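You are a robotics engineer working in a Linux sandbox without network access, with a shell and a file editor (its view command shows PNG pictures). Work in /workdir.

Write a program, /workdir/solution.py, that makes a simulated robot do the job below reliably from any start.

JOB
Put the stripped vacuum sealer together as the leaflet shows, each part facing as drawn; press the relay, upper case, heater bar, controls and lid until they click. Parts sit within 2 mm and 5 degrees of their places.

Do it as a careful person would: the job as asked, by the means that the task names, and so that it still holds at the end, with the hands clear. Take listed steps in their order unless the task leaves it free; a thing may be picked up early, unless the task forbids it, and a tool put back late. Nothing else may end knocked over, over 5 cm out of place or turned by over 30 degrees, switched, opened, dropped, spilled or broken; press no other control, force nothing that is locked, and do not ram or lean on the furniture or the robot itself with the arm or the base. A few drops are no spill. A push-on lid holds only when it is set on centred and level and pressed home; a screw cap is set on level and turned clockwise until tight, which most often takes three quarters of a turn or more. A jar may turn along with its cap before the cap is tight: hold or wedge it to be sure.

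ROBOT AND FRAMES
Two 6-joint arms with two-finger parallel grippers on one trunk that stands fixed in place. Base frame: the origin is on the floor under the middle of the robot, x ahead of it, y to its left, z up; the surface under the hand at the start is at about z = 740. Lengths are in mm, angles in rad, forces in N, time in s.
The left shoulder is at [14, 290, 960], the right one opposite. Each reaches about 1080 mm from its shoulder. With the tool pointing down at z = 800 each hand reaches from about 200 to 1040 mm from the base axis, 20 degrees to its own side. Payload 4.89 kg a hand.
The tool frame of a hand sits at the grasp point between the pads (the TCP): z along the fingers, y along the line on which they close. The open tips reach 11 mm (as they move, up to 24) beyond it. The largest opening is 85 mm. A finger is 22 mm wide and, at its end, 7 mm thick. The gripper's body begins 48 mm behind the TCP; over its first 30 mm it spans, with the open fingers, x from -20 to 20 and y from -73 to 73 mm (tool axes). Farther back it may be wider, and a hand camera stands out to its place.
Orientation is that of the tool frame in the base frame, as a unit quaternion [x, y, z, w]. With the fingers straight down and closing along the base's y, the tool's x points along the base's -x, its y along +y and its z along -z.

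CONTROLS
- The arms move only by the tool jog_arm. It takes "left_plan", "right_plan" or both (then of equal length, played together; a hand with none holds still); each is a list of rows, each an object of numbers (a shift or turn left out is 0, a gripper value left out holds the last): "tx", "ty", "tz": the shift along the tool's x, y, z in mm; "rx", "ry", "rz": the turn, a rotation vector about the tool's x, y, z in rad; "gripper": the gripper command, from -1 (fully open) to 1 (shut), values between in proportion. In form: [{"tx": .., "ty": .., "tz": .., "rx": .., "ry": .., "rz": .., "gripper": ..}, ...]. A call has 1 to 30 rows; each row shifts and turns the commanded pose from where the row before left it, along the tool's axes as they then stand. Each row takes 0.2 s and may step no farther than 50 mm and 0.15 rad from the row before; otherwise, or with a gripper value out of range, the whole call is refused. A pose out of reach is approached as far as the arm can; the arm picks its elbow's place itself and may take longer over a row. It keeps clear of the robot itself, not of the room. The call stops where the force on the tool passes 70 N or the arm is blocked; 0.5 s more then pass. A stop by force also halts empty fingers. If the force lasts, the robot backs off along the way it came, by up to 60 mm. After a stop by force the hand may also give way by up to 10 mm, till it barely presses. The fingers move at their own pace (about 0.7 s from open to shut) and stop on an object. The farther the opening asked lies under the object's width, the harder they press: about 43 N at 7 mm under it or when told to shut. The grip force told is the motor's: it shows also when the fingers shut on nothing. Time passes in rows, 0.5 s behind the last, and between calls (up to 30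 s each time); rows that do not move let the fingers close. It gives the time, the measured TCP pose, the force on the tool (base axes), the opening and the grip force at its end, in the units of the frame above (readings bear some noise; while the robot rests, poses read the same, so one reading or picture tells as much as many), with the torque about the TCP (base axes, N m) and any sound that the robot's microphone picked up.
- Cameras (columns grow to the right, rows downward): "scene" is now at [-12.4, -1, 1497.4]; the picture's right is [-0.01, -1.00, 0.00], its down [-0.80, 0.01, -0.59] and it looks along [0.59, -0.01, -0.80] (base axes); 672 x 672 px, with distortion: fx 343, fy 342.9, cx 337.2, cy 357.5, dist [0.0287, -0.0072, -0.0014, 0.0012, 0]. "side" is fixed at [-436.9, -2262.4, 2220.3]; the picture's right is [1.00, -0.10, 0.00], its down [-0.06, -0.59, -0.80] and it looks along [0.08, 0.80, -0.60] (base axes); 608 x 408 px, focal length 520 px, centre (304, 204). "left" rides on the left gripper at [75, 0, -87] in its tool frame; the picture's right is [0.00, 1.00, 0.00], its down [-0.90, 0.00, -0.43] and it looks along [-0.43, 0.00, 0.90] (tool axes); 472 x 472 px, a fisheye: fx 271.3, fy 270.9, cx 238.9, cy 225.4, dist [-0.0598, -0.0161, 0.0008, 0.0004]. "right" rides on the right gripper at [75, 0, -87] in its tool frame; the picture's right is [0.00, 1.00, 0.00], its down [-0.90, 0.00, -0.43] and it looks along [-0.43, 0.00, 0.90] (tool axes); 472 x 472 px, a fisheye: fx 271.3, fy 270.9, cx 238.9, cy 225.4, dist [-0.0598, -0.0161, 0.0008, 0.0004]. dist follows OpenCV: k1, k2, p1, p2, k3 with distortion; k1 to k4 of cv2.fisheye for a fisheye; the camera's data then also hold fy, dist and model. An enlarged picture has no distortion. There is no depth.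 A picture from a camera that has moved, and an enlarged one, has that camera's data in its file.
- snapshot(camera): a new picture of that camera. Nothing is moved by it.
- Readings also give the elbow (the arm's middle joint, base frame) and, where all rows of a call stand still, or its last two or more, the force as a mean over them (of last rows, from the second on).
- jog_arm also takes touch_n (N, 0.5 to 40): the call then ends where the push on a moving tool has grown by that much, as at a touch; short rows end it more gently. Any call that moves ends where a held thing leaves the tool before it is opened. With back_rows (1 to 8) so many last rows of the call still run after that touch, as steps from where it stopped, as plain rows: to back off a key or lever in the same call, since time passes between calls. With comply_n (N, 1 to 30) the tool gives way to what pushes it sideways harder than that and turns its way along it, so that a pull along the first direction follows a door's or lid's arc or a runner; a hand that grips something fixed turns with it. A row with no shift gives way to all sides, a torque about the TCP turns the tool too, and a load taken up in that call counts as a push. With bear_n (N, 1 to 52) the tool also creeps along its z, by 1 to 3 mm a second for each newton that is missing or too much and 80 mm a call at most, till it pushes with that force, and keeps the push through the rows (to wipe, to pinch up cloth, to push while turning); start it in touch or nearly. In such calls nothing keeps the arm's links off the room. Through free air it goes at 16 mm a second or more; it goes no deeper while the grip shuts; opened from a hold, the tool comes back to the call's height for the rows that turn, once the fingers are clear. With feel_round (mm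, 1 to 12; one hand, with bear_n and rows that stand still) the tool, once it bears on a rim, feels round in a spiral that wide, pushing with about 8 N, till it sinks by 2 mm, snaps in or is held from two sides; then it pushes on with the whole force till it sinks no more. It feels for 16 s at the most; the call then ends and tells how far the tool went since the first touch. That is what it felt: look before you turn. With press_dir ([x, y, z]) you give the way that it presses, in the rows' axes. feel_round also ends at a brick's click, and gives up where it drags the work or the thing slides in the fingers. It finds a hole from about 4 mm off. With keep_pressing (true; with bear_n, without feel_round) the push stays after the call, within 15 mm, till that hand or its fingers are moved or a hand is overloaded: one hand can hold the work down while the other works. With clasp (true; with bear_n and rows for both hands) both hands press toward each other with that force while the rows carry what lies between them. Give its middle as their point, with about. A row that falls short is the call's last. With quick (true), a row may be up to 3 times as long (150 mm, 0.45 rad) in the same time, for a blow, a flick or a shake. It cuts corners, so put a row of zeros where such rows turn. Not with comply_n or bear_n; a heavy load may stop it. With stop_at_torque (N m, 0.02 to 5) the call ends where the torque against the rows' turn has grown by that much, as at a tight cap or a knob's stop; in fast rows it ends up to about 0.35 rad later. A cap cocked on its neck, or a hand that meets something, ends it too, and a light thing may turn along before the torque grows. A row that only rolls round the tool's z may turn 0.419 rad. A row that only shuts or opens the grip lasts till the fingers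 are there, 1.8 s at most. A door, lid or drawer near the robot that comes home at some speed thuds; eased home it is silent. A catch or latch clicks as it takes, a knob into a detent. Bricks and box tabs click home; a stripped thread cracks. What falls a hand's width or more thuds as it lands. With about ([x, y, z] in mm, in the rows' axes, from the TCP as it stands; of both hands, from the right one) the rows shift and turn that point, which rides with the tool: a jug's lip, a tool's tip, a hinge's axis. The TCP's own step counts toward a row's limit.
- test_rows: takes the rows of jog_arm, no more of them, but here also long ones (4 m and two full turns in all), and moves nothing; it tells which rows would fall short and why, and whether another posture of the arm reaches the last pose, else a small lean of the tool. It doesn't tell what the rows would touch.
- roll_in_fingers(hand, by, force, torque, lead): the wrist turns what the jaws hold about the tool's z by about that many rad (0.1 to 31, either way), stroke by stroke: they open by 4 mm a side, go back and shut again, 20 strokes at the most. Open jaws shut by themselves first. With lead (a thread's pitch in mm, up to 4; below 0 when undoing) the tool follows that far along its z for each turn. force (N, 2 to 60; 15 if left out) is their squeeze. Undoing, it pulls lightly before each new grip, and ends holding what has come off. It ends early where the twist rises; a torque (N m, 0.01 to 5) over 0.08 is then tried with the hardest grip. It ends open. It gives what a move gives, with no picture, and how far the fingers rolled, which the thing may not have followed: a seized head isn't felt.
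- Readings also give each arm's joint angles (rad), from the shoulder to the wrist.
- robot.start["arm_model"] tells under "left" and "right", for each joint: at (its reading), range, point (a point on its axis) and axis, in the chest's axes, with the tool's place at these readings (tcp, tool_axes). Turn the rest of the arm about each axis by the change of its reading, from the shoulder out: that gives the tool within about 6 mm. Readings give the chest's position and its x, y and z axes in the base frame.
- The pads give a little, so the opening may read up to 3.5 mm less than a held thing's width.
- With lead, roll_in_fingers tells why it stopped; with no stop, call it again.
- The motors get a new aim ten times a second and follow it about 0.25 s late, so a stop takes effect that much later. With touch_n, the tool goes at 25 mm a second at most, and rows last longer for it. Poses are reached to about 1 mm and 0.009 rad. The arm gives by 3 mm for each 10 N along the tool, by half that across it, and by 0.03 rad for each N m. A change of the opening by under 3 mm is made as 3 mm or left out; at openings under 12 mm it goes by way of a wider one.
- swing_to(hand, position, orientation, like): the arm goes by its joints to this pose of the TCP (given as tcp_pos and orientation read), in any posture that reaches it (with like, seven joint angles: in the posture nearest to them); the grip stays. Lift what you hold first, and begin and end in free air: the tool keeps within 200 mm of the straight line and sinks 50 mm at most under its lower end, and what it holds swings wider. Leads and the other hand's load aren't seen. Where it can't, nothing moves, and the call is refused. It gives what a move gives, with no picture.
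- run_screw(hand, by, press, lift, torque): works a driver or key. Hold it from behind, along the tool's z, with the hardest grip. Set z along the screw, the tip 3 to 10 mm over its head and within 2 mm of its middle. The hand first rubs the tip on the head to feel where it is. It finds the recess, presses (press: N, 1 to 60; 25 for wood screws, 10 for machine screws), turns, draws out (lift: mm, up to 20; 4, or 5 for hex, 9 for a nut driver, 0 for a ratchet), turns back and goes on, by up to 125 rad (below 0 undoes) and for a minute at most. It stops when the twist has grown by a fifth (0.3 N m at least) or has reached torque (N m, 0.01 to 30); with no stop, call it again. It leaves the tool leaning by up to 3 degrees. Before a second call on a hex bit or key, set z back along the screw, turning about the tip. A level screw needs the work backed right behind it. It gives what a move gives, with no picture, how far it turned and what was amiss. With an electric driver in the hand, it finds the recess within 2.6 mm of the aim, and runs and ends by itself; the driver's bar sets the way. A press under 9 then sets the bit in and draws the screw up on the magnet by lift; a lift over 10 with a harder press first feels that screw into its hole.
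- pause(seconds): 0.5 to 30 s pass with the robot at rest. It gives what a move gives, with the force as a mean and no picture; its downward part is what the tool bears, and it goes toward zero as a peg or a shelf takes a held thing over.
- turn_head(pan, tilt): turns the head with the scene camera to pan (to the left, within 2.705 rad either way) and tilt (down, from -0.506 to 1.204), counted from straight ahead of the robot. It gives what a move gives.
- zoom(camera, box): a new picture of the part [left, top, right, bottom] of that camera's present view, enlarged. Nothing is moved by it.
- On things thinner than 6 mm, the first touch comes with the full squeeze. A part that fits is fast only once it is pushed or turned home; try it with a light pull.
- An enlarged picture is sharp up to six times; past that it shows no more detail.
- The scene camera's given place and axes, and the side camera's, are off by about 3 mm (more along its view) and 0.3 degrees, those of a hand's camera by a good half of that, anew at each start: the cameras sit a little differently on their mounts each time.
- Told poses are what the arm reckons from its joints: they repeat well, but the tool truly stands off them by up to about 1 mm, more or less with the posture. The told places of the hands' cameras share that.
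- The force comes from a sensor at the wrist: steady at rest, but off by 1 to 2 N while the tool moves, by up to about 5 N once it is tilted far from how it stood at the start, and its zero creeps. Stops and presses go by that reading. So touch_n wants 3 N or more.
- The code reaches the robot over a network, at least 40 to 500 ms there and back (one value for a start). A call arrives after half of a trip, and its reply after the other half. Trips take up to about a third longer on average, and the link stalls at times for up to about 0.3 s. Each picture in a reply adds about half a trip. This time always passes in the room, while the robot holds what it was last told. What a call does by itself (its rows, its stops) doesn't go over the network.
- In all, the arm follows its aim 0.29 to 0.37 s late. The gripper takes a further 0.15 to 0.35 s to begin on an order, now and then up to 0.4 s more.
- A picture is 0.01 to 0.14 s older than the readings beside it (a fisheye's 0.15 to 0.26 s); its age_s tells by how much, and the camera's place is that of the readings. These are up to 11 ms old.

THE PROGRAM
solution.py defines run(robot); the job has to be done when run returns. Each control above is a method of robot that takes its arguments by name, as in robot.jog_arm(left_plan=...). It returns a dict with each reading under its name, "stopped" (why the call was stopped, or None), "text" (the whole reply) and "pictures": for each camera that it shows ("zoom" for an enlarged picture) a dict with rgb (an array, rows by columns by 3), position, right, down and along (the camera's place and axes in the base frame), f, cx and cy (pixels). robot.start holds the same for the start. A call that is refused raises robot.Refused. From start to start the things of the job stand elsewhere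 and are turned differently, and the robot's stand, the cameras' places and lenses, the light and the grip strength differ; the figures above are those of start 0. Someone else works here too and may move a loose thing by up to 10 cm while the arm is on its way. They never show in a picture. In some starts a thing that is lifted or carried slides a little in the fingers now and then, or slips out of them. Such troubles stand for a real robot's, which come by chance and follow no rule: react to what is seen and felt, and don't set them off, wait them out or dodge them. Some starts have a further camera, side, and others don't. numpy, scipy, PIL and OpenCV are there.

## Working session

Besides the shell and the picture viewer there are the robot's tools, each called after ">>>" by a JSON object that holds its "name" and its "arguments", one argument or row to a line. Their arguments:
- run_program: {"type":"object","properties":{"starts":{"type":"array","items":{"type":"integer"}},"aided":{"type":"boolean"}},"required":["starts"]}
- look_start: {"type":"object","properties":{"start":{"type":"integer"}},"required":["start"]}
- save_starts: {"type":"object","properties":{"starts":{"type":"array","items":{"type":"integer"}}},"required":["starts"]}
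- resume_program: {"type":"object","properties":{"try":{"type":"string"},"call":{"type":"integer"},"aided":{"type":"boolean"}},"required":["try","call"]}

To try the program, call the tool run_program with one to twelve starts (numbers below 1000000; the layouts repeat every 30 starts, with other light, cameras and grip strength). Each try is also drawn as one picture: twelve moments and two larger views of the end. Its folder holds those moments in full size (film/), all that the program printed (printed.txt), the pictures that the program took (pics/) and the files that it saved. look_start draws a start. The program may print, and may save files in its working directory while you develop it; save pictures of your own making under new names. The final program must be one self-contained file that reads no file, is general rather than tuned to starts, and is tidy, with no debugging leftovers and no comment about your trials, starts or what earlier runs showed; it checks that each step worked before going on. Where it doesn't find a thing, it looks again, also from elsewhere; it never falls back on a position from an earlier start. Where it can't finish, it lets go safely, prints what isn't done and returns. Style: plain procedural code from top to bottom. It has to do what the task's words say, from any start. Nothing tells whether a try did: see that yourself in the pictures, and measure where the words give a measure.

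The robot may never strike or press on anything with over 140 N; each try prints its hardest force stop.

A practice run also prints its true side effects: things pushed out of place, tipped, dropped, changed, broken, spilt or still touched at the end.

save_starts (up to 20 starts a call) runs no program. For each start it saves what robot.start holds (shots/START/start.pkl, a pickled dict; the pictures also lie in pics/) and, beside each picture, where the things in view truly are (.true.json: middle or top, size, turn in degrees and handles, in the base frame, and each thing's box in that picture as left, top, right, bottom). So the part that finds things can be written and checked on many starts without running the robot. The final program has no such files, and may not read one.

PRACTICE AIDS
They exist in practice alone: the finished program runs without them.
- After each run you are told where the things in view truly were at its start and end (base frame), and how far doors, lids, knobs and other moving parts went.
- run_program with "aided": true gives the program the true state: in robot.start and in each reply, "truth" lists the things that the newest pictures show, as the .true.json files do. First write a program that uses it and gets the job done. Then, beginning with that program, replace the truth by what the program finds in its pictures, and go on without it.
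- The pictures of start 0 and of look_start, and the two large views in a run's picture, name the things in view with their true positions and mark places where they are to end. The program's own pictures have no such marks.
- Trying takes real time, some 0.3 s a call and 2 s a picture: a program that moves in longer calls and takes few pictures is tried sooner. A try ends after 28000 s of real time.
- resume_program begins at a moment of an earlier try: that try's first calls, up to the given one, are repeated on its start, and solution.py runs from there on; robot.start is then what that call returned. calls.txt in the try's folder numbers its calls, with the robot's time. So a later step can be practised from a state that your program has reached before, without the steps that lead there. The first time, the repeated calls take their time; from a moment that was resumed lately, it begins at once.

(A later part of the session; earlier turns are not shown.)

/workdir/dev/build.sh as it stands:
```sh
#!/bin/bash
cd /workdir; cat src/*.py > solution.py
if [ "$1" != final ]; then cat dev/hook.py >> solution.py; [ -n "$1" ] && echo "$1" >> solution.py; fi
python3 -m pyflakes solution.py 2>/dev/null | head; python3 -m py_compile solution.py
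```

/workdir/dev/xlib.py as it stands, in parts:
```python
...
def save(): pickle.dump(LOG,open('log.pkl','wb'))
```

```bash
cd /workdir; rm -rf src_053; cp -r src src_053; bash dev/build.sh final; python3 -m pyflakes solution.py; wc -l solution.py; awk 'length>120' solution.py | wc -l; grep -nE "open\(|pickle|truth|_log|import |print\(" solution.py; grep -n "#" solution.py | grep -v "^[0-9]*:# ---" | cut -c1-170; cat src/b_parts.py; md5sum solution.py
```

```text
2004 solution.py
0
1:from functools import lru_cache
3:import cv2
4:import numpy as np
5:from scipy.spatial.transform import Rotation
1957:            print(f'{hitch}; trying again')
1983:            print(f'{hitch}; trying again')
2001:        print(f'Giving up: {trouble}')
2004:    print(f'Not fitted: {missing}' if missing else 'The sealer is put together.')
42:# A shape is a list of pieces. A piece has bounding planes (it hides what lies behind it), edges, or both.
43:# An edge is a row: its two ends, the normals of its two faces, and 1 where it shows as a crease.
186:# A view holds a picture without distortion: image, f, centre and the camera's frame.
331:# Each part has its origin in the middle of its foot. In a case, x runs to the right and y to the rear.
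433:PLAIN = ('relay', 'catch', 'filter', 'knob', 'green key', 'orange key', 'blue key')  # only a chamfer marks the foot
434:SAME_FROM_ABOVE = PLAIN + ('pipe',)  # whether they stand on their foot or on their head
439:# A colour is log(red / green) and log(green / blue), their tolerance, and its range of log brightness beside the wood.
692:# The hand's shape is given in its tool frame.
789:# The job is a dict that holds the robot, its newest readings and all that has been found out.
929:# A thing is a dict with its kind and its pose, which is None while it is lost.
1245:# A hold on an upright part: the place of the fingertips (x, y, z), their turn in quarters, and the width between them.
1246:# A grasp: the tool's pose, the width, and how much less firm it is than the best.
1247:# A plan is a dict: the hand, the tool's pose in the part's frame, the width, the opening, and what the grasp is for.
1681:# A seat: the part, where its foot is at home in the lower case's frame, how far it goes in, and whether it clicks.
1695:BLUNT = {'tray': 3, 'gasket': 1.2}  # how far short of the recess's end their own end is dipped in
1700:LOOKOUTS = np.array([(x, y, 0) for x in (200, -80) for y in (-300, 250)])  # from the middle of the case


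# ---------------------------------------------------------------- the sealer's parts
# Each part has its origin in the middle of its foot. In a case, x runs to the right and y to the rear.

FLOOR, DECK, RIDGE = 6.0, 22.0, 42.0
POCKETS = [(-94, 40, 46, 36), (0, 40, 84, 28), (90, 40, 22, 18), (100, -25, 18, 18), (48, -25, 20, 15)]
RIDGE_HOLES = [(-30, 42, 44.8, 20.8)] + [(x, 42, 20.8, 14.8) for x in (32, 67, 102)]
DECK_HOLES = [(0, -55, 200.8, 10.8)] + [(s * x, y, a, b) for s in (-1, 1) for x, y, a, b in
                                        ((85, 7, 15, 7), (111, -30, 5.8, 12.8), (129, -30, 12.8, 24.8))]


def lower_case():
    pieces = hollow(0, 0, 280, 132, 274.4, 126.4, 0, 20, 'dark', FLOOR) + [
        block(0, 0, 280, 132, 0, FLOOR, 'dark', drawn=False)]
    for x, y, length, width in POCKETS:
        pieces += [dict(edges=block(x, y, length + 6.8, width + 6.8, FLOOR, 12)['edges']),
                   lines(oblong(x, y, length + 3, width + 3, 12)),
                   *recess(x, y, length + 0.8, width + 0.8, FLOOR, 11),
                   *slab(x, y, length + 6.8, width + 6.8, FLOOR, 11.5, [(x, y, length + 2, width + 2)],
                         'white' if x == 48 else 'dark')]
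    for s in (-1, 1):
        pieces += [drum(-52 + 42 * s, -25 + 11 * s, [(FLOOR, 4.8), (11, 4.8)], 'dark'),
                   drum(-52 + 42 * s, -25 + 11 * s, [(11, 2), (17, 2), (19, 0.6)], 'dark'),
                   drum(-52 + 42 * s, -25 - 11 * s, [(FLOOR, 3.8), (11, 3.8)], 'dark')]
        pieces += [prism([oblong(133 * s, y, a, a, z) for a, z in ((8, FLOOR), (8, 23), (3, 28))], 'dark')
                   for y in (-59, 59)]
    return pieces


def upper_case():
    outline = [(-66, 0), (-66, DECK), (15, DECK), (15, RIDGE), (66, RIDGE), (66, 0)]
    wide, narrow = (0, -21, 200.8, 36.8), (0, -21, 180.8, 16.8)
    pieces = [block(0, 0, 280, 132, 0, DECK - 8, 'white', drawn=False), lines(oblong(0, 0, 280, 132, 0)),
              drum(-97, 42, [(RIDGE, 3), (51, 3), (52, 2)], 'white')]
    pieces += [lines([(140 * s, y, z) for y, z in outline], False, (0.7 * s, 0, 0.7)) for s in (-1, 1)]
    pieces += [lines([(-140, y, z), (140, y, z)], False) for y, z in outline[1:-1]]
    pieces += [edge for hole in RIDGE_HOLES for edge in recess(*hole, RIDGE - 6, RIDGE)]
    pieces += [edge for hole in DECK_HOLES for edge in recess(*hole, DECK - 8, DECK)]
    return (pieces + recess(*wide, DECK - 4, DECK) + recess(*narrow, DECK - 8, DECK - 4)
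            + slab(0, 0, 280, 132, DECK - 8, DECK - 4, DECK_HOLES + [narrow], 'white')
            + slab(0, 0, 280, 132, DECK - 4, DECK, DECK_HOLES + [wide], 'white')
            + slab(0, 40.5, 280, 51, DECK, RIDGE, RIDGE_HOLES, 'white')
            + [block(0, 40.5, 280, 51, DECK, RIDGE - 6, 'white', drawn=False)])


def rounded(piece):
    """A piece with soft edges, of which only the outline shows."""
    return dict(piece, edges=piece['edges'] * np.r_[np.ones(12), 0])


def nipple(x, low):
    return drum(x, 0, [(low, 2.5), (34, 2.5), (35, 1.5)])


def both(make):
    return make(-1) + make(1)


def lid():
    return [rounded(block(0, 0, 233.2, 56.2, 14.2, 25.4, 'dark', 1.7, 1.7, 1.7))] + both(lambda s: [
        rounded(block(85 * s, 33, 13.4, 14, 15.4, 22.4, 'dark', 0.8, 0.8, 0.8)),
        block(85 * s, 37.3, 14, 6, 0, 16.4, 'dark', 0.8), block(111 * s, 0.5, 5, 12, 0, 14.2, 'dark', 0.8)])


def key_top(colour):
    top = np.array(oblong(0, 0, 19.6, 13.6, 13.8))
    return [rounded(block(0, 0, 20, 14, 0, 14, colour, 1.2, 0.5, 0.6))] + [
        lines([start, end], False, unit(np.cross(end - start, UP))) for start, end in zip(top, np.roll(top, -1, 0))]


def gasket(squash=1.0):
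    return hollow(0, 0, 199.4, 35.4 * squash, 186, 22 * squash, 0, 11.8, 'black')


SHAPES = {
    'lower case': lower_case(),
    'upper case': upper_case(),
    'valve': [block(0, 0, 22, 18, 0, 26.5, 'red', 1.2), block(0, 0, 22.2, 18.2, 11.5, 17, 'orange'), nipple(0, 26.5)],
    'pump': [block(0, 0, 84, 28, 0, 5, 'black', 1.2), block(27, 0, 30, 27.6, 5, 27, 'black', head=0.6),
             drum(0, 17.3, [(-38.6, 12.4), (12, 12.4)], 'metal', True), nipple(30, 27)],
    'transformer': [block(0, 0, 46, 36, 0, 8.5, 'black', 1.2), block(0, 0, 46, 17.6, 8.5, 38, 'dark'),
                    block(0, 0, 29.4, 35.6, 9, 33, 'yellow', 1.3, 1.3, 1.3)],
    'pipe': [drum(0, 12, [(-30, 5), (30, 5)], 'teal', True)] + both(
        lambda s: [drum(30 * s, 0, [(0, 6.5), (17, 6.5)], 'teal')]),
    'filter': [drum(0, 0, [(0, 7.8), (1.2, 9), (20, 9)], 'cream')],
    'relay': [block(0, 0, 20, 15, 0, 20, 'purple', 1.2)],
    'board': [block(0, 0, 100, 36, 0, 1.6, 'green'), block(0, 0, 24, 24, 1.6, 16, 'green')] + both(lambda s: [
        circle(42 * s, 11 * s, 1.6, 2.5), drum(30 * s, -8 * s, [(1.6, 4), (12.6, 4)], 'black'),
        block(24 * s, 8 * s, 10, 6, 1.6, 2.4, 'black')]),
    'tray': [dict(edges=rounded(block(0, 0, 180, 16, 0, 14, None, 0.8, 0.7))['edges']),
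             lines(oblong(0, 0, 173.2, 10.4, 13.4)),
             *slab(0, 0, 178.6, 14.6, 0.8, 13.5, [(0, 0, 174.8, 10.8)], 'sky'),
             block(0, 0, 178, 14, 0, 2, 'sky', drawn=False)],
    'heater': [block(0, 0, 200, 10, 0, 12, 'brown', 0.8), block(0, 0, 194, 2.8, 12, 12.1)],
    'gasket': gasket(),
    'knob': [drum(0, 0, [(0, 10.8), (1.2, 12), (14, 12)], 'metal')],
    'catch': [block(0, 0, 12, 24, 0, 18, 'grey', 1.2, 0.5, 0.5)],
    'display': [block(0, 0, 44, 20, 0, 14, 'black', 1.2), block(0, 0, 36, 14, 14, 14.1, 'wine')],
    'green key': key_top('green'),
    'orange key': key_top('orange'),
    'blue key': key_top('blue'),
    'lid': lid(),
}
SYMMETRY = {'lower case': 1, 'upper case': 1, 'pump': 1, 'lid': 1, 'filter': 32, 'knob': 32}
PLAIN = ('relay', 'catch', 'filter', 'knob', 'green key', 'orange key', 'blue key')  # only a chamfer marks the foot
SAME_FROM_ABOVE = PLAIN + ('pipe',)  # whether they stand on their foot or on their head
MODELS = {kind: dict(shape(pieces), kind=kind, symmetry=SYMMETRY.get(kind, 2)) for kind, pieces in SHAPES.items()}
505268bc4cc75cb31ee31beb496ff3aa  solution.py
python3.13: No module named pyflakes
```

>>> {"name": "run_program", "arguments": {
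  "starts": [71,72,73,74,75,76,77,78,79,80,81,82]
}}

```text
start 71: the program ran to its end; ended at 1144 s after 667 calls; force stops 0; side effects: none; picture: runs/054_start71/film.png
truly, at the start (base frame, mm): lower case middle [582.0, -3.0, 754.0], turned -99.0 degrees; transformer middle [709.0, -279.0, 759.0], turned -88.0 degrees; small pump middle [436.0, -300.0, 757.0], turned 102.0 degrees; air valve middle [640.0, -310.0, 757.0], turned -12.0 degrees; air filter middle [694.0, -343.0, 750.0], turned 28.0 degrees; air pipe middle [825.0, -207.0, 748.0], turned 147.0 degrees; control board middle [914.0, -275.0, 748.0], turned 80.0 degrees; drip tray middle [778.0, 483.0, 747.0], turned -4.0 degrees; oblong gasket middle [692.0, 293.0, 746.0], turned -8.0 degrees; relay middle [544.0, -433.0, 747.0], turned -70.0 degrees; upper case middle [796.0, -12.0, 766.0], turned -89.0 degrees; heater bar middle [528.0, 389.0, 746.0], turned -160.0 degrees; lid catch middle [813.0, -311.0, 746.0], turned -155.0 degrees; lid catch middle [585.0, -195.0, 746.0], turned 72.0 degrees; green key top middle [639.0, -227.0, 747.0], turned 130.0 degrees; orange key top middle [495.0, -252.0, 747.0], turned 79.0 degrees
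truly, at the end (base frame, mm): lower case middle [582.0, -4.0, 754.0], turned -99.0 degrees; transformer middle [636.0, 82.0, 765.0], turned -99.0 degrees; small pump middle [621.0, -11.0, 763.0], turned -99.0 degrees; air valve middle [607.0, -100.0, 763.0], turned 81.0 degrees; air filter middle [542.0, -99.0, 756.0], turned 31.0 degrees; air pipe middle [611.0, -70.0, 781.0], turned 81.0 degrees; control board middle [566.0, 51.0, 759.0], turned 81.0 degrees; drip tray middle [562.0, -1.0, 781.0], turned -99.0 degrees; oblong gasket middle [562.0, -1.0, 784.0], turned -99.0 degrees; relay middle [550.0, -48.0, 756.0], turned -99.0 degrees; upper case middle [582.0, -4.0, 786.0], turned -99.0 degrees; heater bar middle [528.0, 4.0, 780.0], turned -99.0 degrees; lid catch middle [533.0, -127.0, 783.0], turned 81.0 degrees; lid catch middle [572.0, 128.0, 783.0], turned 82.0 degrees; green key top middle [619.0, -42.0, 804.0], turned 81.0 degrees; orange key top middle [613.0, -77.0, 804.0], turned 81.0 degrees
the tray is not home; trying again
The sealer is put together.

start 72: the program ran to its end; ended at 1106 s after 622 calls; force stops 0; side effects: none; picture: runs/054_start72/film.png
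truly, at the start (base frame, mm): lower case middle [626.0, 131.0, 754.0], turned -90.0 degrees; transformer middle [679.0, -227.0, 759.0], turned 156.0 degrees; small pump middle [679.0, -295.0, 757.0], turned 172.0 degrees; air valve middle [552.0, -78.0, 757.0], turned -175.0 degrees; air filter middle [840.0, -74.0, 750.0], turned 73.0 degrees; air pipe middle [776.0, -87.0, 748.0], turned -119.0 degrees; control board middle [805.0, -171.0, 748.0], turned -174.0 degrees; drip tray middle [577.0, 484.0, 747.0], turned 19.0 degrees; oblong gasket middle [796.0, 547.0, 746.0], turned 1.0 degrees; relay middle [522.0, -170.0, 747.0], turned -107.0 degrees; upper case middle [786.0, 150.0, 766.0], turned -86.0 degrees; heater bar middle [822.0, 409.0, 746.0], turned 5.0 degrees; lid catch middle [843.0, -245.0, 746.0], turned 136.0 degrees; lid catch middle [707.0, -171.0, 746.0], turned 124.0 degrees; green key top middle [667.0, -32.0, 747.0], turned -3.0 degrees; orange key top middle [532.0, -228.0, 747.0], turned 45.0 degrees
truly, at the end (base frame, mm): lower case middle [628.0, 132.0, 754.0], turned -90.0 degrees; transformer middle [669.0, 225.0, 765.0], turned -90.0 degrees; small pump middle [668.0, 132.0, 763.0], turned -90.0 degrees; air valve middle [667.0, 42.0, 763.0], turned -91.0 degrees; air filter middle [603.0, 32.0, 756.0], turned 77.0 degrees; air pipe middle [668.0, 72.0, 781.0], turned -91.0 degrees; control board middle [604.0, 184.0, 759.0], turned -90.0 degrees; drip tray middle [608.0, 132.0, 781.0], turned 90.0 degrees; oblong gasket middle [607.0, 132.0, 784.0], turned -90.0 degrees; relay middle [603.0, 84.0, 756.0], turned -91.0 degrees; upper case middle [628.0, 132.0, 786.0], turned -90.0 degrees; heater bar middle [573.0, 132.0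, 780.0], turned -90.0 degrees; lid catch middle [597.0, 3.0, 783.0], turned -90.0 degrees; lid catch middle [599.0, 261.0, 783.0], turned 89.0 degrees; green key top middle [670.0, 100.0, 804.0], turned 89.0 degrees; orange key top middle [670.0, 65.0, 804.0], turned 89.0 degrees
the pump needed more room; trying again
The sealer is put together.

start 73: the program ran to its end; ended at 1424 s after 707 calls; force stops 0; side effects: none; picture: runs/054_start73/film.png
truly, at the start (base frame, mm): lower case middle [612.0, 37.0, 754.0], turned -171.0 degrees; transformer middle [612.0, -337.0, 759.0], turned 0.0 degrees; small pump middle [544.0, -156.0, 757.0], turned 120.0 degrees; air valve middle [709.0, -160.0, 757.0], turned -98.0 degrees; air filter middle [731.0, -307.0, 750.0], turned -123.0 degrees; air pipe middle [649.0, -178.0, 748.0], turned 94.0 degrees; control board middle [798.0, -240.0, 748.0], turned 9.0 degrees; drip tray middle [617.0, 439.0, 747.0], turned 9.0 degrees; oblong gasket middle [698.0, 316.0, 746.0], turned 1.0 degrees; relay middle [869.0, -372.0, 747.0], turned 120.0 degrees; upper case middle [843.0, -15.0, 766.0], turned -90.0 degrees; heater bar middle [706.0, 386.0, 746.0], turned 6.0 degrees; lid catch middle [585.0, -265.0, 746.0], turned 140.0 degrees; lid catch middle [762.0, -413.0, 746.0], turned -168.0 degrees; green key top middle [630.0, -251.0, 747.0], turned 24.0 degrees; orange key top middle [613.0, -190.0, 747.0], turned -31.0 degrees
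truly, at the end (base frame, mm): lower case middle [613.0, 38.0, 754.0], turned -171.0 degrees; transformer middle [711.0, 13.0, 765.0], turned 10.0 degrees; small pump middle [620.0, -1.0, 763.0], turned -171.0 degrees; air valve middle [531.0, -16.0, 763.0], turned -171.0 degrees; air filter middle [510.0, 46.0, 756.0], turned -121.0 degrees; air pipe middle [561.0, -11.0, 781.0], turned 9.0 degrees; control board middle [661.0, 71.0, 759.0], turned 9.0 degrees; drip tray middle [609.0, 58.0, 781.0], turned 10.0 degrees; oblong gasket middle [609.0, 59.0, 784.0], turned 9.0 degrees; relay middle [562.0, 55.0, 756.0], turned 10.0 degrees; upper case middle [613.0, 38.0, 786.0], turned -171.0 degrees; heater bar middle [604.0, 92.0, 780.0], turned 9.0 degrees; lid catch middle [735.0, 88.0, 783.0], turned 9.0 degrees; lid catch middle [481.0, 46.0, 783.0], turned -171.0 degrees; green key top middle [588.0, -9.0, 804.0], turned 10.0 degrees; orange key top middle [554.0, -15.0, 804.0], turned 9.0 degrees
the right hand was stopped on its way; trying again
the left hand was stopped on its way; trying again
The sealer is put together.

start 74: the program ran to its end; ended at 1271 s after 672 calls; force stops 0; side effects: none; picture: runs/054_start74/film.png
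truly, at the start (base frame, mm): lower case middle [466.0, 22.0, 754.0], turned 144.0 degrees; transformer middle [618.0, -259.0, 759.0], turned -149.0 degrees; small pump middle [659.0, -163.0, 757.0], turned -98.0 degrees; air valve middle [861.0, -225.0, 757.0], turned -106.0 degrees; air filter middle [541.0, -217.0, 750.0], turned -144.0 degrees; air pipe middle [621.0, -325.0, 748.0], turned -12.0 degrees; control board middle [783.0, -184.0, 748.0], turned -95.0 degrees; drip tray middle [545.0, 548.0, 747.0], turned -159.0 degrees; oblong gasket middle [650.0, 333.0, 746.0], turned 2.0 degrees; relay middle [748.0, -301.0, 747.0], turned 139.0 degrees; upper case middle [733.0, 46.0, 766.0], turned -92.0 degrees; heater bar middle [774.0, 430.0, 746.0], turned 162.0 degrees; lid catch middle [453.0, -168.0, 746.0], turned 129.0 degrees; lid catch middle [521.0, -164.0, 746.0], turned -15.0 degrees; green key top middle [484.0, -326.0, 747.0], turned 93.0 degrees; orange key top middle [604.0, -193.0, 747.0], turned 52.0 degrees
truly, at the end (base frame, mm): lower case middle [466.0, 23.0, 754.0], turned 144.0 degrees; transformer middle [518.0, -65.0, 765.0], turned 144.0 degrees; small pump middle [443.0, -9.0, 763.0], turned 144.0 degrees; air valve middle [370.0, 43.0, 763.0], turned -36.0 degrees; air filter middle [400.0, 102.0, 756.0], turned -142.0 degrees; air pipe middle [395.0, 26.0, 781.0], turned -36.0 degrees; control board middle [522.0, 12.0, 759.0], turned -36.0 degrees; drip tray middle [478.0, 39.0, 781.0], turned 144.0 degrees; oblong gasket middle [478.0, 40.0, 784.0], turned -36.0 degrees; relay middle [442.0, 71.0, 756.0], turned -36.0 degrees; upper case middle [466.0, 23.0, 786.0], turned 144.0 degrees; heater bar middle [498.0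, 67.0, 780.0], turned 144.0 degrees; lid catch middle [380.0, 123.0, 783.0], turned 144.0 degrees; lid catch middle [588.0, -29.0, 783.0], turned 144.0 degrees; green key top middle [415.0, 8.0, 804.0], turned 144.0 degrees; orange key top middle [387.0, 28.0, 804.0], turned 144.0 degrees
the right hand was stopped on its way; trying again
the right hand was stopped on its way; trying again
something came up with the lid; trying again
The sealer is put together.

start 75: the program ran to its end; ended at 951 s after 542 calls; force stops 0; side effects: none; picture: runs/054_start75/film.png
truly, at the start (base frame, mm): lower case middle [431.0, 110.0, 754.0], turned 28.0 degrees; transformer middle [359.0, -72.0, 759.0], turned -80.0 degrees; small pump middle [460.0, -45.0, 757.0], turned -4.0 degrees; air valve middle [314.0, -152.0, 757.0], turned -62.0 degrees; air filter middle [301.0, -258.0, 750.0], turned 21.0 degrees; air pipe middle [592.0, -134.0, 748.0], turned 36.0 degrees; control board middle [715.0, -125.0, 748.0], turned -8.0 degrees; drip tray middle [526.0, 475.0, 747.0], turned 7.0 degrees; oblong gasket middle [605.0, 410.0, 746.0], turned -7.0 degrees; relay middle [607.0, -230.0, 747.0], turned -125.0 degrees; upper case middle [677.0, 80.0, 766.0], turned -89.0 degrees; heater bar middle [711.0, 546.0, 746.0], turned 43.0 degrees; lid catch middle [562.0, -260.0, 746.0], turned 22.0 degrees; lid catch middle [464.0, -186.0, 746.0], turned -13.0 degrees; green key top middle [767.0, -219.0, 747.0], turned -87.0 degrees; orange key top middle [548.0, -304.0, 747.0], turned -43.0 degrees
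truly, at the end (base frame, mm): lower case middle [431.0, 110.0, 754.0], turned 28.0 degrees; transformer middle [330.0, 102.0, 765.0], turned -152.0 degrees; small pump middle [413.0, 146.0, 763.0], turned 27.0 degrees; air valve middle [493.0, 187.0, 763.0], turned 27.0 degrees; air filter middle [532.0, 134.0, 756.0], turned 25.0 degrees; air pipe middle [466.0, 174.0, 781.0], turned 28.0 degrees; control board middle [397.0, 65.0, 759.0], turned 28.0 degrees; drip tray middle [440.0, 91.0, 781.0], turned 28.0 degrees; oblong gasket middle [441.0, 91.0, 784.0], turned 28.0 degrees; relay middle [485.0, 110.0, 756.0], turned -152.0 degrees; upper case middle [431.0, 110.0, 786.0], turned 28.0 degrees; heater bar middle [457.0, 61.0, 780.0], turned 28.0 degrees; lid catch middle [559.0, 143.0, 783.0], turned 28.0 degrees; lid catch middle [331.0, 24.0, 783.0], turned 28.0 degrees; green key top middle [440.0, 162.0, 804.0], turned -152.0 degrees; orange key top middle [471.0, 178.0, 804.0], turned 28.0 degrees
The sealer is put together.

start 76: the program ran to its end; ended at 1335 s after 612 calls; force stops 0; side effects: none; picture: runs/054_start76/film.png
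truly, at the start (base frame, mm): lower case middle [518.0, 30.0, 754.0], turned -155.0 degrees; transformer middle [856.0, -361.0, 759.0], turned -50.0 degrees; small pump middle [661.0, -360.0, 757.0], turned -12.0 degrees; air valve middle [571.0, -312.0, 757.0], turned -156.0 degrees; air filter middle [439.0, -334.0, 750.0], turned -109.0 degrees; air pipe middle [624.0, -165.0, 748.0], turned 121.0 degrees; control board middle [830.0, -225.0, 748.0], turned -87.0 degrees; drip tray middle [670.0, 346.0, 747.0], turned 7.0 degrees; oblong gasket middle [708.0, 285.0, 746.0], turned 2.0 degrees; relay middle [688.0, -269.0, 747.0], turned 74.0 degrees; upper case middle [787.0, -11.0, 766.0], turned -87.0 degrees; heater bar middle [664.0, 425.0, 746.0], turned 9.0 degrees; lid catch middle [686.0, -158.0, 746.0], turned -21.0 degrees; lid catch middle [609.0, -248.0, 746.0], turned -96.0 degrees; green key top middle [698.0, -218.0, 747.0], turned 132.0 degrees; orange key top middle [528.0, -170.0, 747.0], turned -124.0 degrees
truly, at the end (base frame, mm): lower case middle [519.0, 26.0, 754.0], turned -156.0 degrees; transformer middle [620.0, 28.0, 765.0], turned 24.0 degrees; small pump middle [535.0, -10.0, 763.0], turned -156.0 degrees; air valve middle [453.0, -46.0, 763.0], turned -156.0 degrees; air filter middle [418.0, 9.0, 756.0], turned -110.0 degrees; air pipe middle [480.0, -34.0, 781.0], turned -156.0 degrees; control board middle [556.0, 70.0, 759.0], turned 24.0 degrees; drip tray middle [510.0, 45.0, 781.0], turned 24.0 degrees; oblong gasket middle [510.0, 45.0, 784.0], turned 24.0 degrees; relay middle [465.0, 30.0, 756.0], turned 23.0 degrees; upper case middle [519.0, 26.0, 786.0], turned -156.0 degrees; heater bar middle [496.0, 77.0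, 780.0], turned 24.0 degrees; lid catch middle [624.0, 106.0, 783.0], turned 24.0 degrees; lid catch middle [389.0, 1.0, 783.0], turned -156.0 degrees; green key top middle [506.0, -25.0, 804.0], turned -157.0 degrees; orange key top middle [474.0, -39.0, 804.0], turned -156.0 degrees
the right hand was stopped on its way; trying again
The sealer is put together.

start 77: the program ran to its end; ended at 1188 s after 671 calls; force stops 0; side effects: none; picture: runs/054_start77/film.png
truly, at the start (base frame, mm): lower case middle [684.0, 60.0, 754.0], turned 26.0 degrees; transformer middle [745.0, -253.0, 759.0], turned -137.0 degrees; small pump middle [767.0, -134.0, 757.0], turned -62.0 degrees; air valve middle [1075.0, -205.0, 757.0], turned 80.0 degrees; air filter middle [617.0, -351.0, 750.0], turned -165.0 degrees; air pipe middle [612.0, -263.0, 748.0], turned -152.0 degrees; control board middle [978.0, -159.0, 748.0], turned -91.0 degrees; drip tray middle [862.0, 531.0, 747.0], turned -2.0 degrees; oblong gasket middle [791.0, 478.0, 746.0], turned 179.0 degrees; relay middle [656.0, -89.0, 747.0], turned -16.0 degrees; upper case middle [951.0, 103.0, 766.0], turned -92.0 degrees; heater bar middle [843.0, 414.0, 746.0], turned -170.0 degrees; lid catch middle [941.0, -67.0, 746.0], turned -179.0 degrees; lid catch middle [869.0, -333.0, 746.0], turned -80.0 degrees; green key top middle [859.0, -169.0, 747.0], turned 122.0 degrees; orange key top middle [694.0, -319.0, 747.0], turned -76.0 degrees
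truly, at the end (base frame, mm): lower case middle [685.0, 59.0, 754.0], turned 26.0 degrees; transformer middle [584.0, 55.0, 765.0], turned -154.0 degrees; small pump middle [668.0, 96.0, 763.0], turned 26.0 degrees; air valve middle [749.0, 135.0, 763.0], turned 26.0 degrees; air filter middle [786.0, 80.0, 756.0], turned -167.0 degrees; air pipe middle [722.0, 122.0, 781.0], turned -155.0 degrees; control board middle [649.0, 15.0, 759.0], turned -154.0 degrees; drip tray middle [694.0, 40.0, 781.0], turned 26.0 degrees; oblong gasket middle [694.0, 40.0, 784.0], turned -154.0 degrees; relay middle [739.0, 58.0, 756.0], turned -155.0 degrees; upper case middle [685.0, 59.0, 786.0], turned 26.0 degrees; heater bar middle [709.0, 10.0, 780.0], turned -154.0 degrees; lid catch middle [582.0, -24.0, 783.0], turned -153.0 degrees; lid catch middle [814.0, 88.0, 783.0], turned -154.0 degrees; green key top middle [696.0, 111.0, 804.0], turned -154.0 degrees; orange key top middle [727.0, 126.0, 804.0], turned 25.0 degrees
the catch was not between the fingers; trying again
the catch is not where it was seen; trying again
The sealer is put together.

start 78: the program ran to its end; ended at 1223 s after 630 calls; force stops 0; side effects: none; picture: runs/054_start78/film.png
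truly, at the start (base frame, mm): lower case middle [527.0, 141.0, 754.0], turned -87.0 degrees; transformer middle [609.0, -102.0, 759.0], turned 101.0 degrees; small pump middle [598.0, -239.0, 757.0], turned 133.0 degrees; air valve middle [506.0, -101.0, 757.0], turned 42.0 degrees; air filter middle [477.0, -59.0, 750.0], turned 56.0 degrees; air pipe middle [382.0, -175.0, 748.0], turned -5.0 degrees; control board middle [694.0, -119.0, 748.0], turned -65.0 degrees; drip tray middle [655.0, 519.0, 747.0], turned 11.0 degrees; oblong gasket middle [605.0, 449.0, 746.0], turned 5.0 degrees; relay middle [761.0, -116.0, 747.0], turned 135.0 degrees; upper case middle [695.0, 145.0, 766.0], turned -86.0 degrees; heater bar middle [525.0, 623.0, 746.0], turned 35.0 degrees; lid catch middle [367.0, -258.0, 746.0], turned -80.0 degrees; lid catch middle [431.0, -84.0, 746.0], turned 41.0 degrees; green key top middle [556.0, -111.0, 747.0], turned 157.0 degrees; orange key top middle [760.0, -187.0, 747.0], turned 61.0 degrees
truly, at the end (base frame, mm): lower case middle [528.0, 141.0, 754.0], turned -86.0 degrees; transformer middle [562.0, 237.0, 765.0], turned 94.0 degrees; small pump middle [568.0, 144.0, 763.0], turned -86.0 degrees; air valve middle [574.0, 54.0, 763.0], turned 93.0 degrees; air filter middle [510.0, 40.0, 756.0], turned 60.0 degrees; air pipe middle [572.0, 84.0, 781.0], turned 93.0 degrees; control board middle [500.0, 191.0, 759.0], turned -86.0 degrees; drip tray middle [507.0, 140.0, 781.0], turned -86.0 degrees; oblong gasket middle [507.0, 140.0, 784.0], turned -86.0 degrees; relay middle [506.0, 92.0, 756.0], turned 94.0 degrees; upper case middle [528.0, 141.0, 786.0], turned -86.0 degrees; heater bar middle [473.0, 137.0, 780.0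], turned 94.0 degrees; lid catch middle [490.0, 268.0, 783.0], turned -85.0 degrees; lid catch middle [507.0, 10.0, 783.0], turned 94.0 degrees; green key top middle [572.0, 112.0, 804.0], turned 94.0 degrees; orange key top middle [574.0, 77.0, 804.0], turned 93.0 degrees
the pipe was not between the fingers; trying again
the pipe is not where it was seen; trying again
The sealer is put together.

start 79: the program ran to its end; ended at 988 s after 576 calls; force stops 0; side effects: none; picture: runs/054_start79/film.png
truly, at the start (base frame, mm): lower case middle [547.0, 26.0, 754.0], turned -112.0 degrees; transformer middle [540.0, -212.0, 759.0], turned 10.0 degrees; small pump middle [513.0, -386.0, 757.0], turned -168.0 degrees; air valve middle [621.0, -320.0, 757.0], turned -65.0 degrees; air filter middle [496.0, -328.0, 750.0], turned 139.0 degrees; air pipe middle [614.0, -222.0, 748.0], turned -79.0 degrees; control board middle [828.0, -315.0, 748.0], turned -67.0 degrees; drip tray middle [704.0, 380.0, 747.0], turned 1.0 degrees; oblong gasket middle [649.0, 334.0, 746.0], turned 1.0 degrees; relay middle [664.0, -330.0, 747.0], turned -48.0 degrees; upper case middle [743.0, 35.0, 766.0], turned -90.0 degrees; heater bar middle [556.0, 453.0, 746.0], turned 6.0 degrees; lid catch middle [345.0, -174.0, 746.0], turned -153.0 degrees; lid catch middle [458.0, -188.0, 746.0], turned -156.0 degrees; green key top middle [729.0, -359.0, 747.0], turned -138.0 degrees; orange key top middle [313.0, -280.0, 747.0], turned -85.0 degrees
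truly, at the end (base frame, mm): lower case middle [549.0, 25.0, 754.0], turned -112.0 degrees; transformer middle [620.0, 97.0, 765.0], turned 69.0 degrees; small pump middle [586.0, 10.0, 763.0], turned -112.0 degrees; air valve middle [553.0, -73.0, 763.0], turned -111.0 degrees; air filter middle [489.0, -59.0, 756.0], turned 143.0 degrees; air pipe middle [564.0, -45.0, 781.0], turned -112.0 degrees; control board middle [545.0, 82.0, 759.0], turned -111.0 degrees; drip tray middle [530.0, 32.0, 781.0], turned 68.0 degrees; oblong gasket middle [529.0, 32.0, 784.0], turned 68.0 degrees; relay middle [508.0, -11.0, 756.0], turned 69.0 degrees; upper case middle [549.0, 25.0, 786.0], turned -112.0 degrees; heater bar middle [498.0, 45.0, 780.0], turned 68.0 degrees; lid catch middle [473.0, -84.0, 783.0], turned -112.0 degrees; lid catch middle [568.0, 156.0, 783.0], turned -112.0 degrees; green key top middle [576.0, -21.0, 804.0], turned -111.0 degrees; orange key top middle [563.0, -53.0, 804.0], turned -112.0 degrees
The sealer is put together.

start 80: the program ran to its end; ended at 1019 s after 555 calls; force stops 0; side effects: none; picture: runs/054_start80/film.png
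truly, at the start (base frame, mm): lower case middle [560.0, 101.0, 754.0], turned 97.0 degrees; transformer middle [407.0, -98.0, 759.0], turned 36.0 degrees; small pump middle [834.0, -286.0, 757.0], turned 119.0 degrees; air valve middle [879.0, -195.0, 757.0], turned 9.0 degrees; air filter middle [648.0, -169.0, 750.0], turned -117.0 degrees; air pipe middle [591.0, -188.0, 748.0], turned 107.0 degrees; control board middle [786.0, -140.0, 748.0], turned -90.0 degrees; drip tray middle [704.0, 451.0, 747.0], turned -9.0 degrees; oblong gasket middle [668.0, 392.0, 746.0], turned 3.0 degrees; relay middle [596.0, -253.0, 747.0], turned -165.0 degrees; upper case middle [728.0, 97.0, 766.0], turned -88.0 degrees; heater bar middle [639.0, 597.0, 746.0], turned 69.0 degrees; lid catch middle [726.0, -93.0, 746.0], turned -76.0 degrees; lid catch middle [513.0, -109.0, 746.0], turned 47.0 degrees; green key top middle [448.0, -262.0, 747.0], turned -132.0 degrees; orange key top middle [694.0, -207.0, 747.0], turned 141.0 degrees
truly, at the end (base frame, mm): lower case middle [559.0, 101.0, 754.0], turned 97.0 degrees; transformer middle [531.0, 3.0, 765.0], turned 97.0 degrees; small pump middle [519.0, 96.0, 763.0], turned 97.0 degrees; air valve middle [509.0, 185.0, 763.0], turned -84.0 degrees; air filter middle [573.0, 203.0, 756.0], turned -117.0 degrees; air pipe middle [512.0, 155.0, 781.0], turned 97.0 degrees; control board middle [590.0, 53.0, 759.0], turned -83.0 degrees; drip tray middle [580.0, 104.0, 781.0], turned -83.0 degrees; oblong gasket middle [581.0, 104.0, 784.0], turned -83.0 degrees; relay middle [578.0, 151.0, 756.0], turned 97.0 degrees; upper case middle [559.0, 101.0, 786.0], turned 97.0 degrees; heater bar middle [614.0, 107.0,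 780.0], turned 97.0 degrees; lid catch middle [605.0, -24.0, 783.0], turned -83.0 degrees; lid catch middle [574.0, 233.0, 783.0], turned 97.0 degrees; green key top middle [514.0, 128.0, 804.0], turned -83.0 degrees; orange key top middle [510.0, 162.0, 804.0], turned 97.0 degrees
The sealer is put together.

start 81: the program ran to its end; ended at 1197 s after 648 calls; force stops 0; side effects: none; picture: runs/054_start81/film.png
truly, at the start (base frame, mm): lower case middle [406.0, 24.0, 754.0], turned -111.0 degrees; transformer middle [341.0, -209.0, 759.0], turned 29.0 degrees; small pump middle [624.0, -191.0, 757.0], turned 1.0 degrees; air valve middle [792.0, -266.0, 757.0], turned 84.0 degrees; air filter middle [453.0, -181.0, 750.0], turned -104.0 degrees; air pipe middle [361.0, -320.0, 748.0], turned -165.0 degrees; control board middle [713.0, -234.0, 748.0], turned 105.0 degrees; drip tray middle [587.0, 428.0, 747.0], turned 4.0 degrees; oblong gasket middle [691.0, 373.0, 746.0], turned -178.0 degrees; relay middle [411.0, -208.0, 747.0], turned 138.0 degrees; upper case middle [652.0, 72.0, 766.0], turned -96.0 degrees; heater bar middle [642.0, 568.0, 746.0], turned -145.0 degrees; lid catch middle [767.0, -321.0, 746.0], turned -96.0 degrees; lid catch middle [446.0, -347.0, 746.0], turned 4.0 degrees; green key top middle [724.0, -116.0, 747.0], turned -84.0 degrees; orange key top middle [573.0, -126.0, 747.0], turned -33.0 degrees
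truly, at the end (base frame, mm): lower case middle [406.0, 22.0, 754.0], turned -111.0 degrees; transformer middle [477.0, 94.0, 765.0], turned 69.0 degrees; small pump middle [444.0, 8.0, 763.0], turned -111.0 degrees; air valve middle [411.0, -76.0, 763.0], turned 69.0 degrees; air filter middle [347.0, -62.0, 756.0], turned -103.0 degrees; air pipe middle [422.0, -48.0, 781.0], turned -111.0 degrees; control board middle [401.0, 79.0, 759.0], turned 69.0 degrees; drip tray middle [386.0, 29.0, 781.0], turned 69.0 degrees; oblong gasket middle [387.0, 29.0, 784.0], turned -111.0 degrees; relay middle [365.0, -14.0, 756.0], turned -111.0 degrees; upper case middle [406.0, 22.0, 786.0], turned -111.0 degrees; heater bar middle [355.0, 41.0, 780.0], turned -111.0 degrees; lid catch middle [424.0, 153.0, 783.0], turned 69.0 degrees; lid catch middle [332.0, -88.0, 783.0], turned 69.0 degrees; green key top middle [434.0, -23.0, 804.0], turned -111.0 degrees; orange key top middle [421.0, -56.0, 804.0], turned 68.0 degrees
the left hand was stopped on its way; trying again
the left hand cannot get there; trying again
the left hand did not reach its aim; trying again
the catch needed more room; trying again
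The sealer is put together.

start 82: the program ran to its end; ended at 1608 s after 808 calls; force stops 0; side effects: none; picture: runs/054_start82/film.png
truly, at the start (base frame, mm): lower case middle [724.0, 40.0, 754.0], turned -95.0 degrees; transformer middle [609.0, -157.0, 759.0], turned 100.0 degrees; small pump middle [850.0, -187.0, 757.0], turned -97.0 degrees; air valve middle [1010.0, -264.0, 757.0], turned -135.0 degrees; air filter middle [549.0, -332.0, 750.0], turned -45.0 degrees; air pipe middle [881.0, -333.0, 748.0], turned -77.0 degrees; control board middle [719.0, -197.0, 748.0], turned -4.0 degrees; drip tray middle [826.0, 389.0, 747.0], turned -4.0 degrees; oblong gasket middle [781.0, 322.0, 746.0], turned 6.0 degrees; relay middle [746.0, -279.0, 747.0], turned -104.0 degrees; upper case middle [900.0, 29.0, 766.0], turned -89.0 degrees; heater bar middle [766.0, 537.0, 746.0], turned 53.0 degrees; lid catch middle [602.0, -102.0, 746.0], turned 172.0 degrees; lid catch middle [942.0, -328.0, 746.0], turned 107.0 degrees; green key top middle [711.0, -140.0, 747.0], turned 42.0 degrees; orange key top middle [553.0, -277.0, 747.0], turned 64.0 degrees
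truly, at the end (base frame, mm): lower case middle [723.0, 38.0, 754.0], turned -95.0 degrees; transformer middle [772.0, 128.0, 765.0], turned 85.0 degrees; small pump middle [764.0, 34.0, 763.0], turned -95.0 degrees; air valve middle [756.0, -55.0, 763.0], turned 85.0 degrees; air filter middle [690.0, -60.0, 756.0], turned -38.0 degrees; air pipe middle [758.0, -26.0, 781.0], turned -96.0 degrees; control board middle [703.0, 92.0, 759.0], turned 85.0 degrees; drip tray middle [703.0, 40.0, 781.0], turned -95.0 degrees; oblong gasket middle [703.0, 40.0, 784.0], turned 85.0 degrees; relay middle [694.0, -8.0, 756.0], turned -94.0 degrees; upper case middle [723.0, 38.0, 786.0], turned -95.0 degrees; heater bar middle [669.0, 43.0, 780.0], turned 85.0 degrees; lid catch middle [704.0, 169.0, 783.0], turned -94.0 degrees; lid catch middle [683.0, -88.0, 783.0], turned 86.0 degrees; green key top middle [762.0, 3.0, 804.0], turned 86.0 degrees; orange key top middle [760.0, -32.0, 804.0], turned 86.0 degrees
the pipe is not home; trying again
the pipe lies elsewhere; trying again
the pipe is not home; trying again
the pipe lies elsewhere; trying again
The sealer is put together.
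```

```bash
cd /workdir; ls runs/054_start71 runs/054_start71/film | head -40; ls runs/054_start71/pics | tail -6; python3 -c "
from PIL import Image; import glob
for f in sorted(glob.glob('runs/054_start71/film/*.png')): print(f, Image.open(f).size)" | tail -4
```

```text
runs/054_start71:
calls.txt
film
film.png
pics
printed.txt
solution.py

runs/054_start71/film:
00_0s.png
01_58s.png
02_94s.png
03_142s.png
04_202s.png
05_288s.png
06_361s.png
07_500s.png
08_691s.png
09_853s.png
10_999s.png
11_1144s.png
710_zoom.json
710_zoom.png
712_zoom.json
712_zoom.png
713_zoom.json
713_zoom.png
runs/054_start71/film/08_691s.png (640, 400)
runs/054_start71/film/09_853s.png (640, 400)
runs/054_start71/film/10_999s.png (640, 400)
runs/054_start71/film/11_1144s.png (640, 400)
```

```bash
cd /workdir; cat > dev/fin.py <<'EOF'
import sys,glob,json,re
from PIL import Image, ImageDraw
import numpy as np
ds=sorted(glob.glob(f'/workdir/runs/{sys.argv[1]}_start*'),key=lambda d:int(d.split('start')[1]))
W=300
M=Image.new('RGB',(4*W,W*((len(ds)+3)//4))); N=Image.new('RGB',(4*W,200*((len(ds)+3)//4)))
for i,d in enumerate(ds):
    z=sorted(glob.glob(d+'/pics/*_zoom.png'),key=lambda f:int(f.split('/')[-1].split('_')[0]))
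    im=Image.open(z[-2]).convert('RGB').resize((W,W),Image.LANCZOS); ImageDraw.Draw(im).text((3,3),d.split('_')[-1],fill='yellow'); M.paste(im,(i%4*W,i//4*W))
    im=Image.open(sorted(glob.glob(d+'/film/*.png'))[-1]).convert('RGB').crop((275,175,365,235)).resize((W,200),Image.BICUBIC); ImageDraw.Draw(im).text((3,3),d.split('_')[-1],fill='yellow'); N.paste(im,(i%4*W,i//4*200))
M.save('/workdir/pics/m.png'); N.save('/workdir/pics/n.png')
EOF
python3 dev/fin.py 054
```

```text
(no output)
```

View /workdir/pics/m.png

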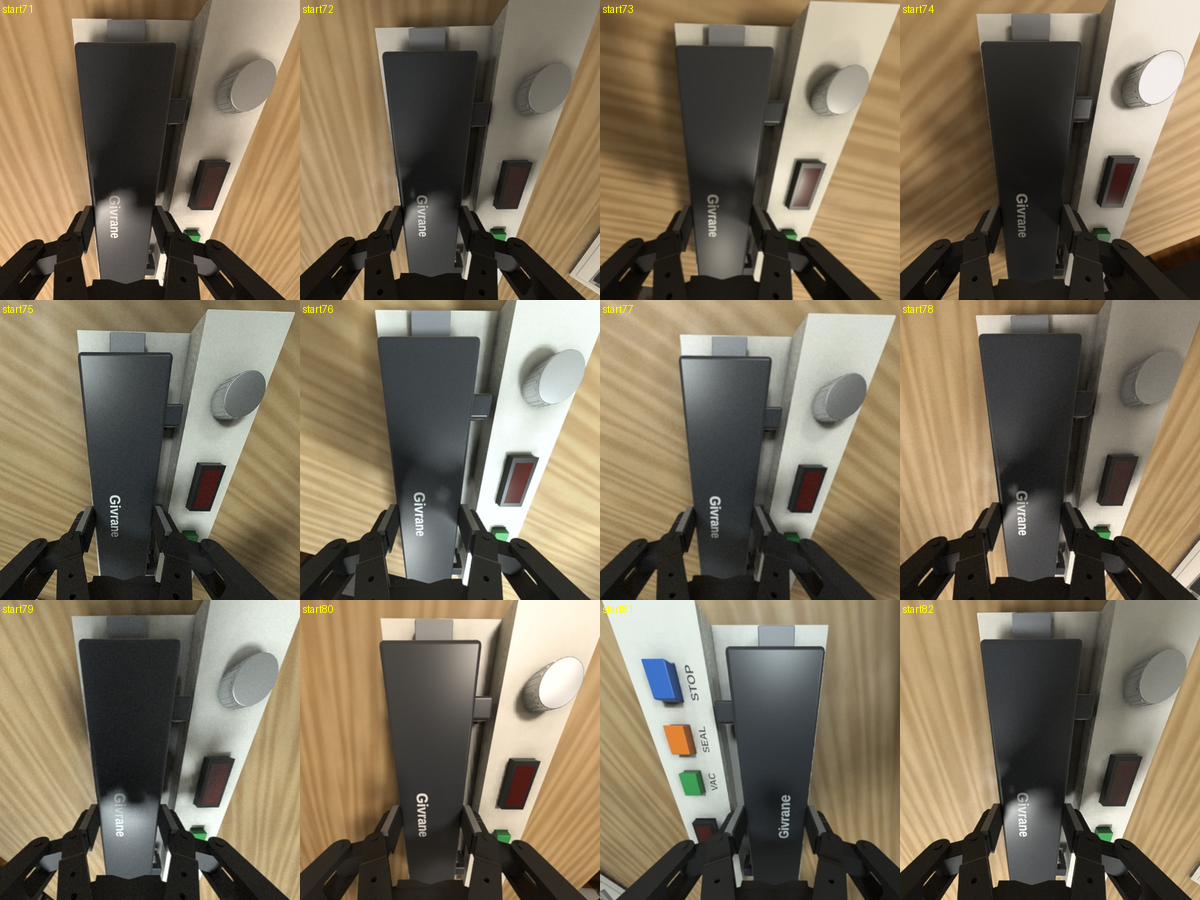

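View /workdir/pics/n.png

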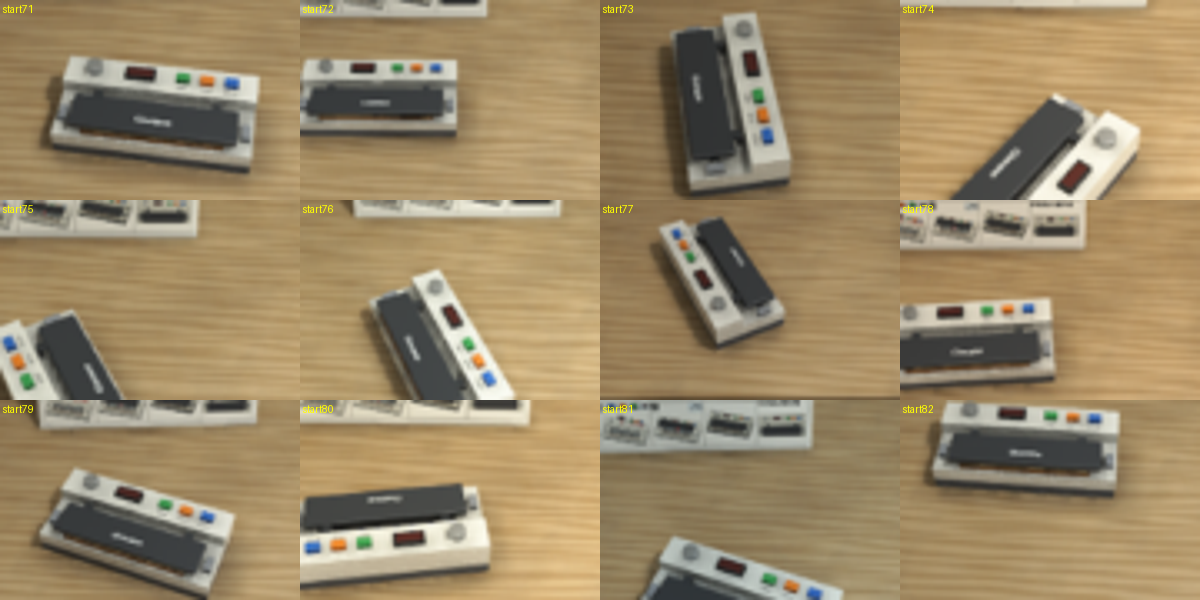

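```bash
cd /workdir; cat > dev/fin2.py <<'EOF'
import sys,glob,json,re
from PIL import Image, ImageDraw
import numpy as np, cv2
ds=sorted(glob.glob(f'/workdir/runs/{sys.argv[1]}_start*'),key=lambda d:int(d.split('start')[1]))
W=300; N=Image.new('RGB',(4*W,W*((len(ds)+3)//4)))
for i,d in enumerate(ds):
    im=Image.open(d+'/film.png').convert('RGB'); a=np.array(im)[600:,:640].astype(int)
    ys,xs=np.nonzero((a[...,0]>220)&(a[...,2]>220)&(a[...,1]<70)); 
    x,y=((xs.min()+xs.max())/2-120)/400,(ys.min()+ys.max())/2/400
    f=Image.open(sorted(glob.glob(d+'/film/*.png'))[-1]).convert('RGB'); cx,cy=120+400*x,400*y
    f=f.crop((int(cx-45),int(cy-45),int(cx+45),int(cy+45))).resize((W,W),Image.BICUBIC); ImageDraw.Draw(f).text((3,3),d.split('_')[-1],fill='yellow'); N.paste(f,(i%4*W,i//4*W))
N.save('/workdir/pics/n.png')
EOF
python3 dev/fin2.py 054; for s in 73 74 76 81 82; do echo == $s; grep -v "^$" runs/054_start$s/printed.txt | head; grep -vE "s (jog_arm|zoom|test_rows|pause)$" runs/054_start$s/calls.txt | head -8; done
```

```text
== 73
the right hand was stopped on its way; trying again
the left hand was stopped on its way; trying again
The sealer is put together.
1 1.2 s turn_head
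4 4.9 s snapshot
9 9.4 s snapshot
12 10.5 s snapshot
== 74
the right hand was stopped on its way; trying again
the right hand was stopped on its way; trying again
something came up with the lid; trying again
The sealer is put together.
1 1.3 s turn_head
4 5.4 s snapshot
9 10.4 s snapshot
12 11.5 s snapshot
== 76
the right hand was stopped on its way; trying again
The sealer is put together.
1 1.3 s turn_head
4 5.7 s snapshot
9 11.8 s snapshot
12 13.6 s snapshot
== 81
the left hand was stopped on its way; trying again
the left hand cannot get there; trying again
the left hand did not reach its aim; trying again
the catch needed more room; trying again
The sealer is put together.
1 1.2 s turn_head
4 5.1 s snapshot
9 9.1 s snapshot
12 9.9 s snapshot
== 82
the pipe is not home; trying again
the pipe lies elsewhere; trying again
the pipe is not home; trying again
the pipe lies elsewhere; trying again
The sealer is put together.
1 1.3 s turn_head
4 5.0 s snapshot
9 9.5 s snapshot
12 10.6 s snapshot
```

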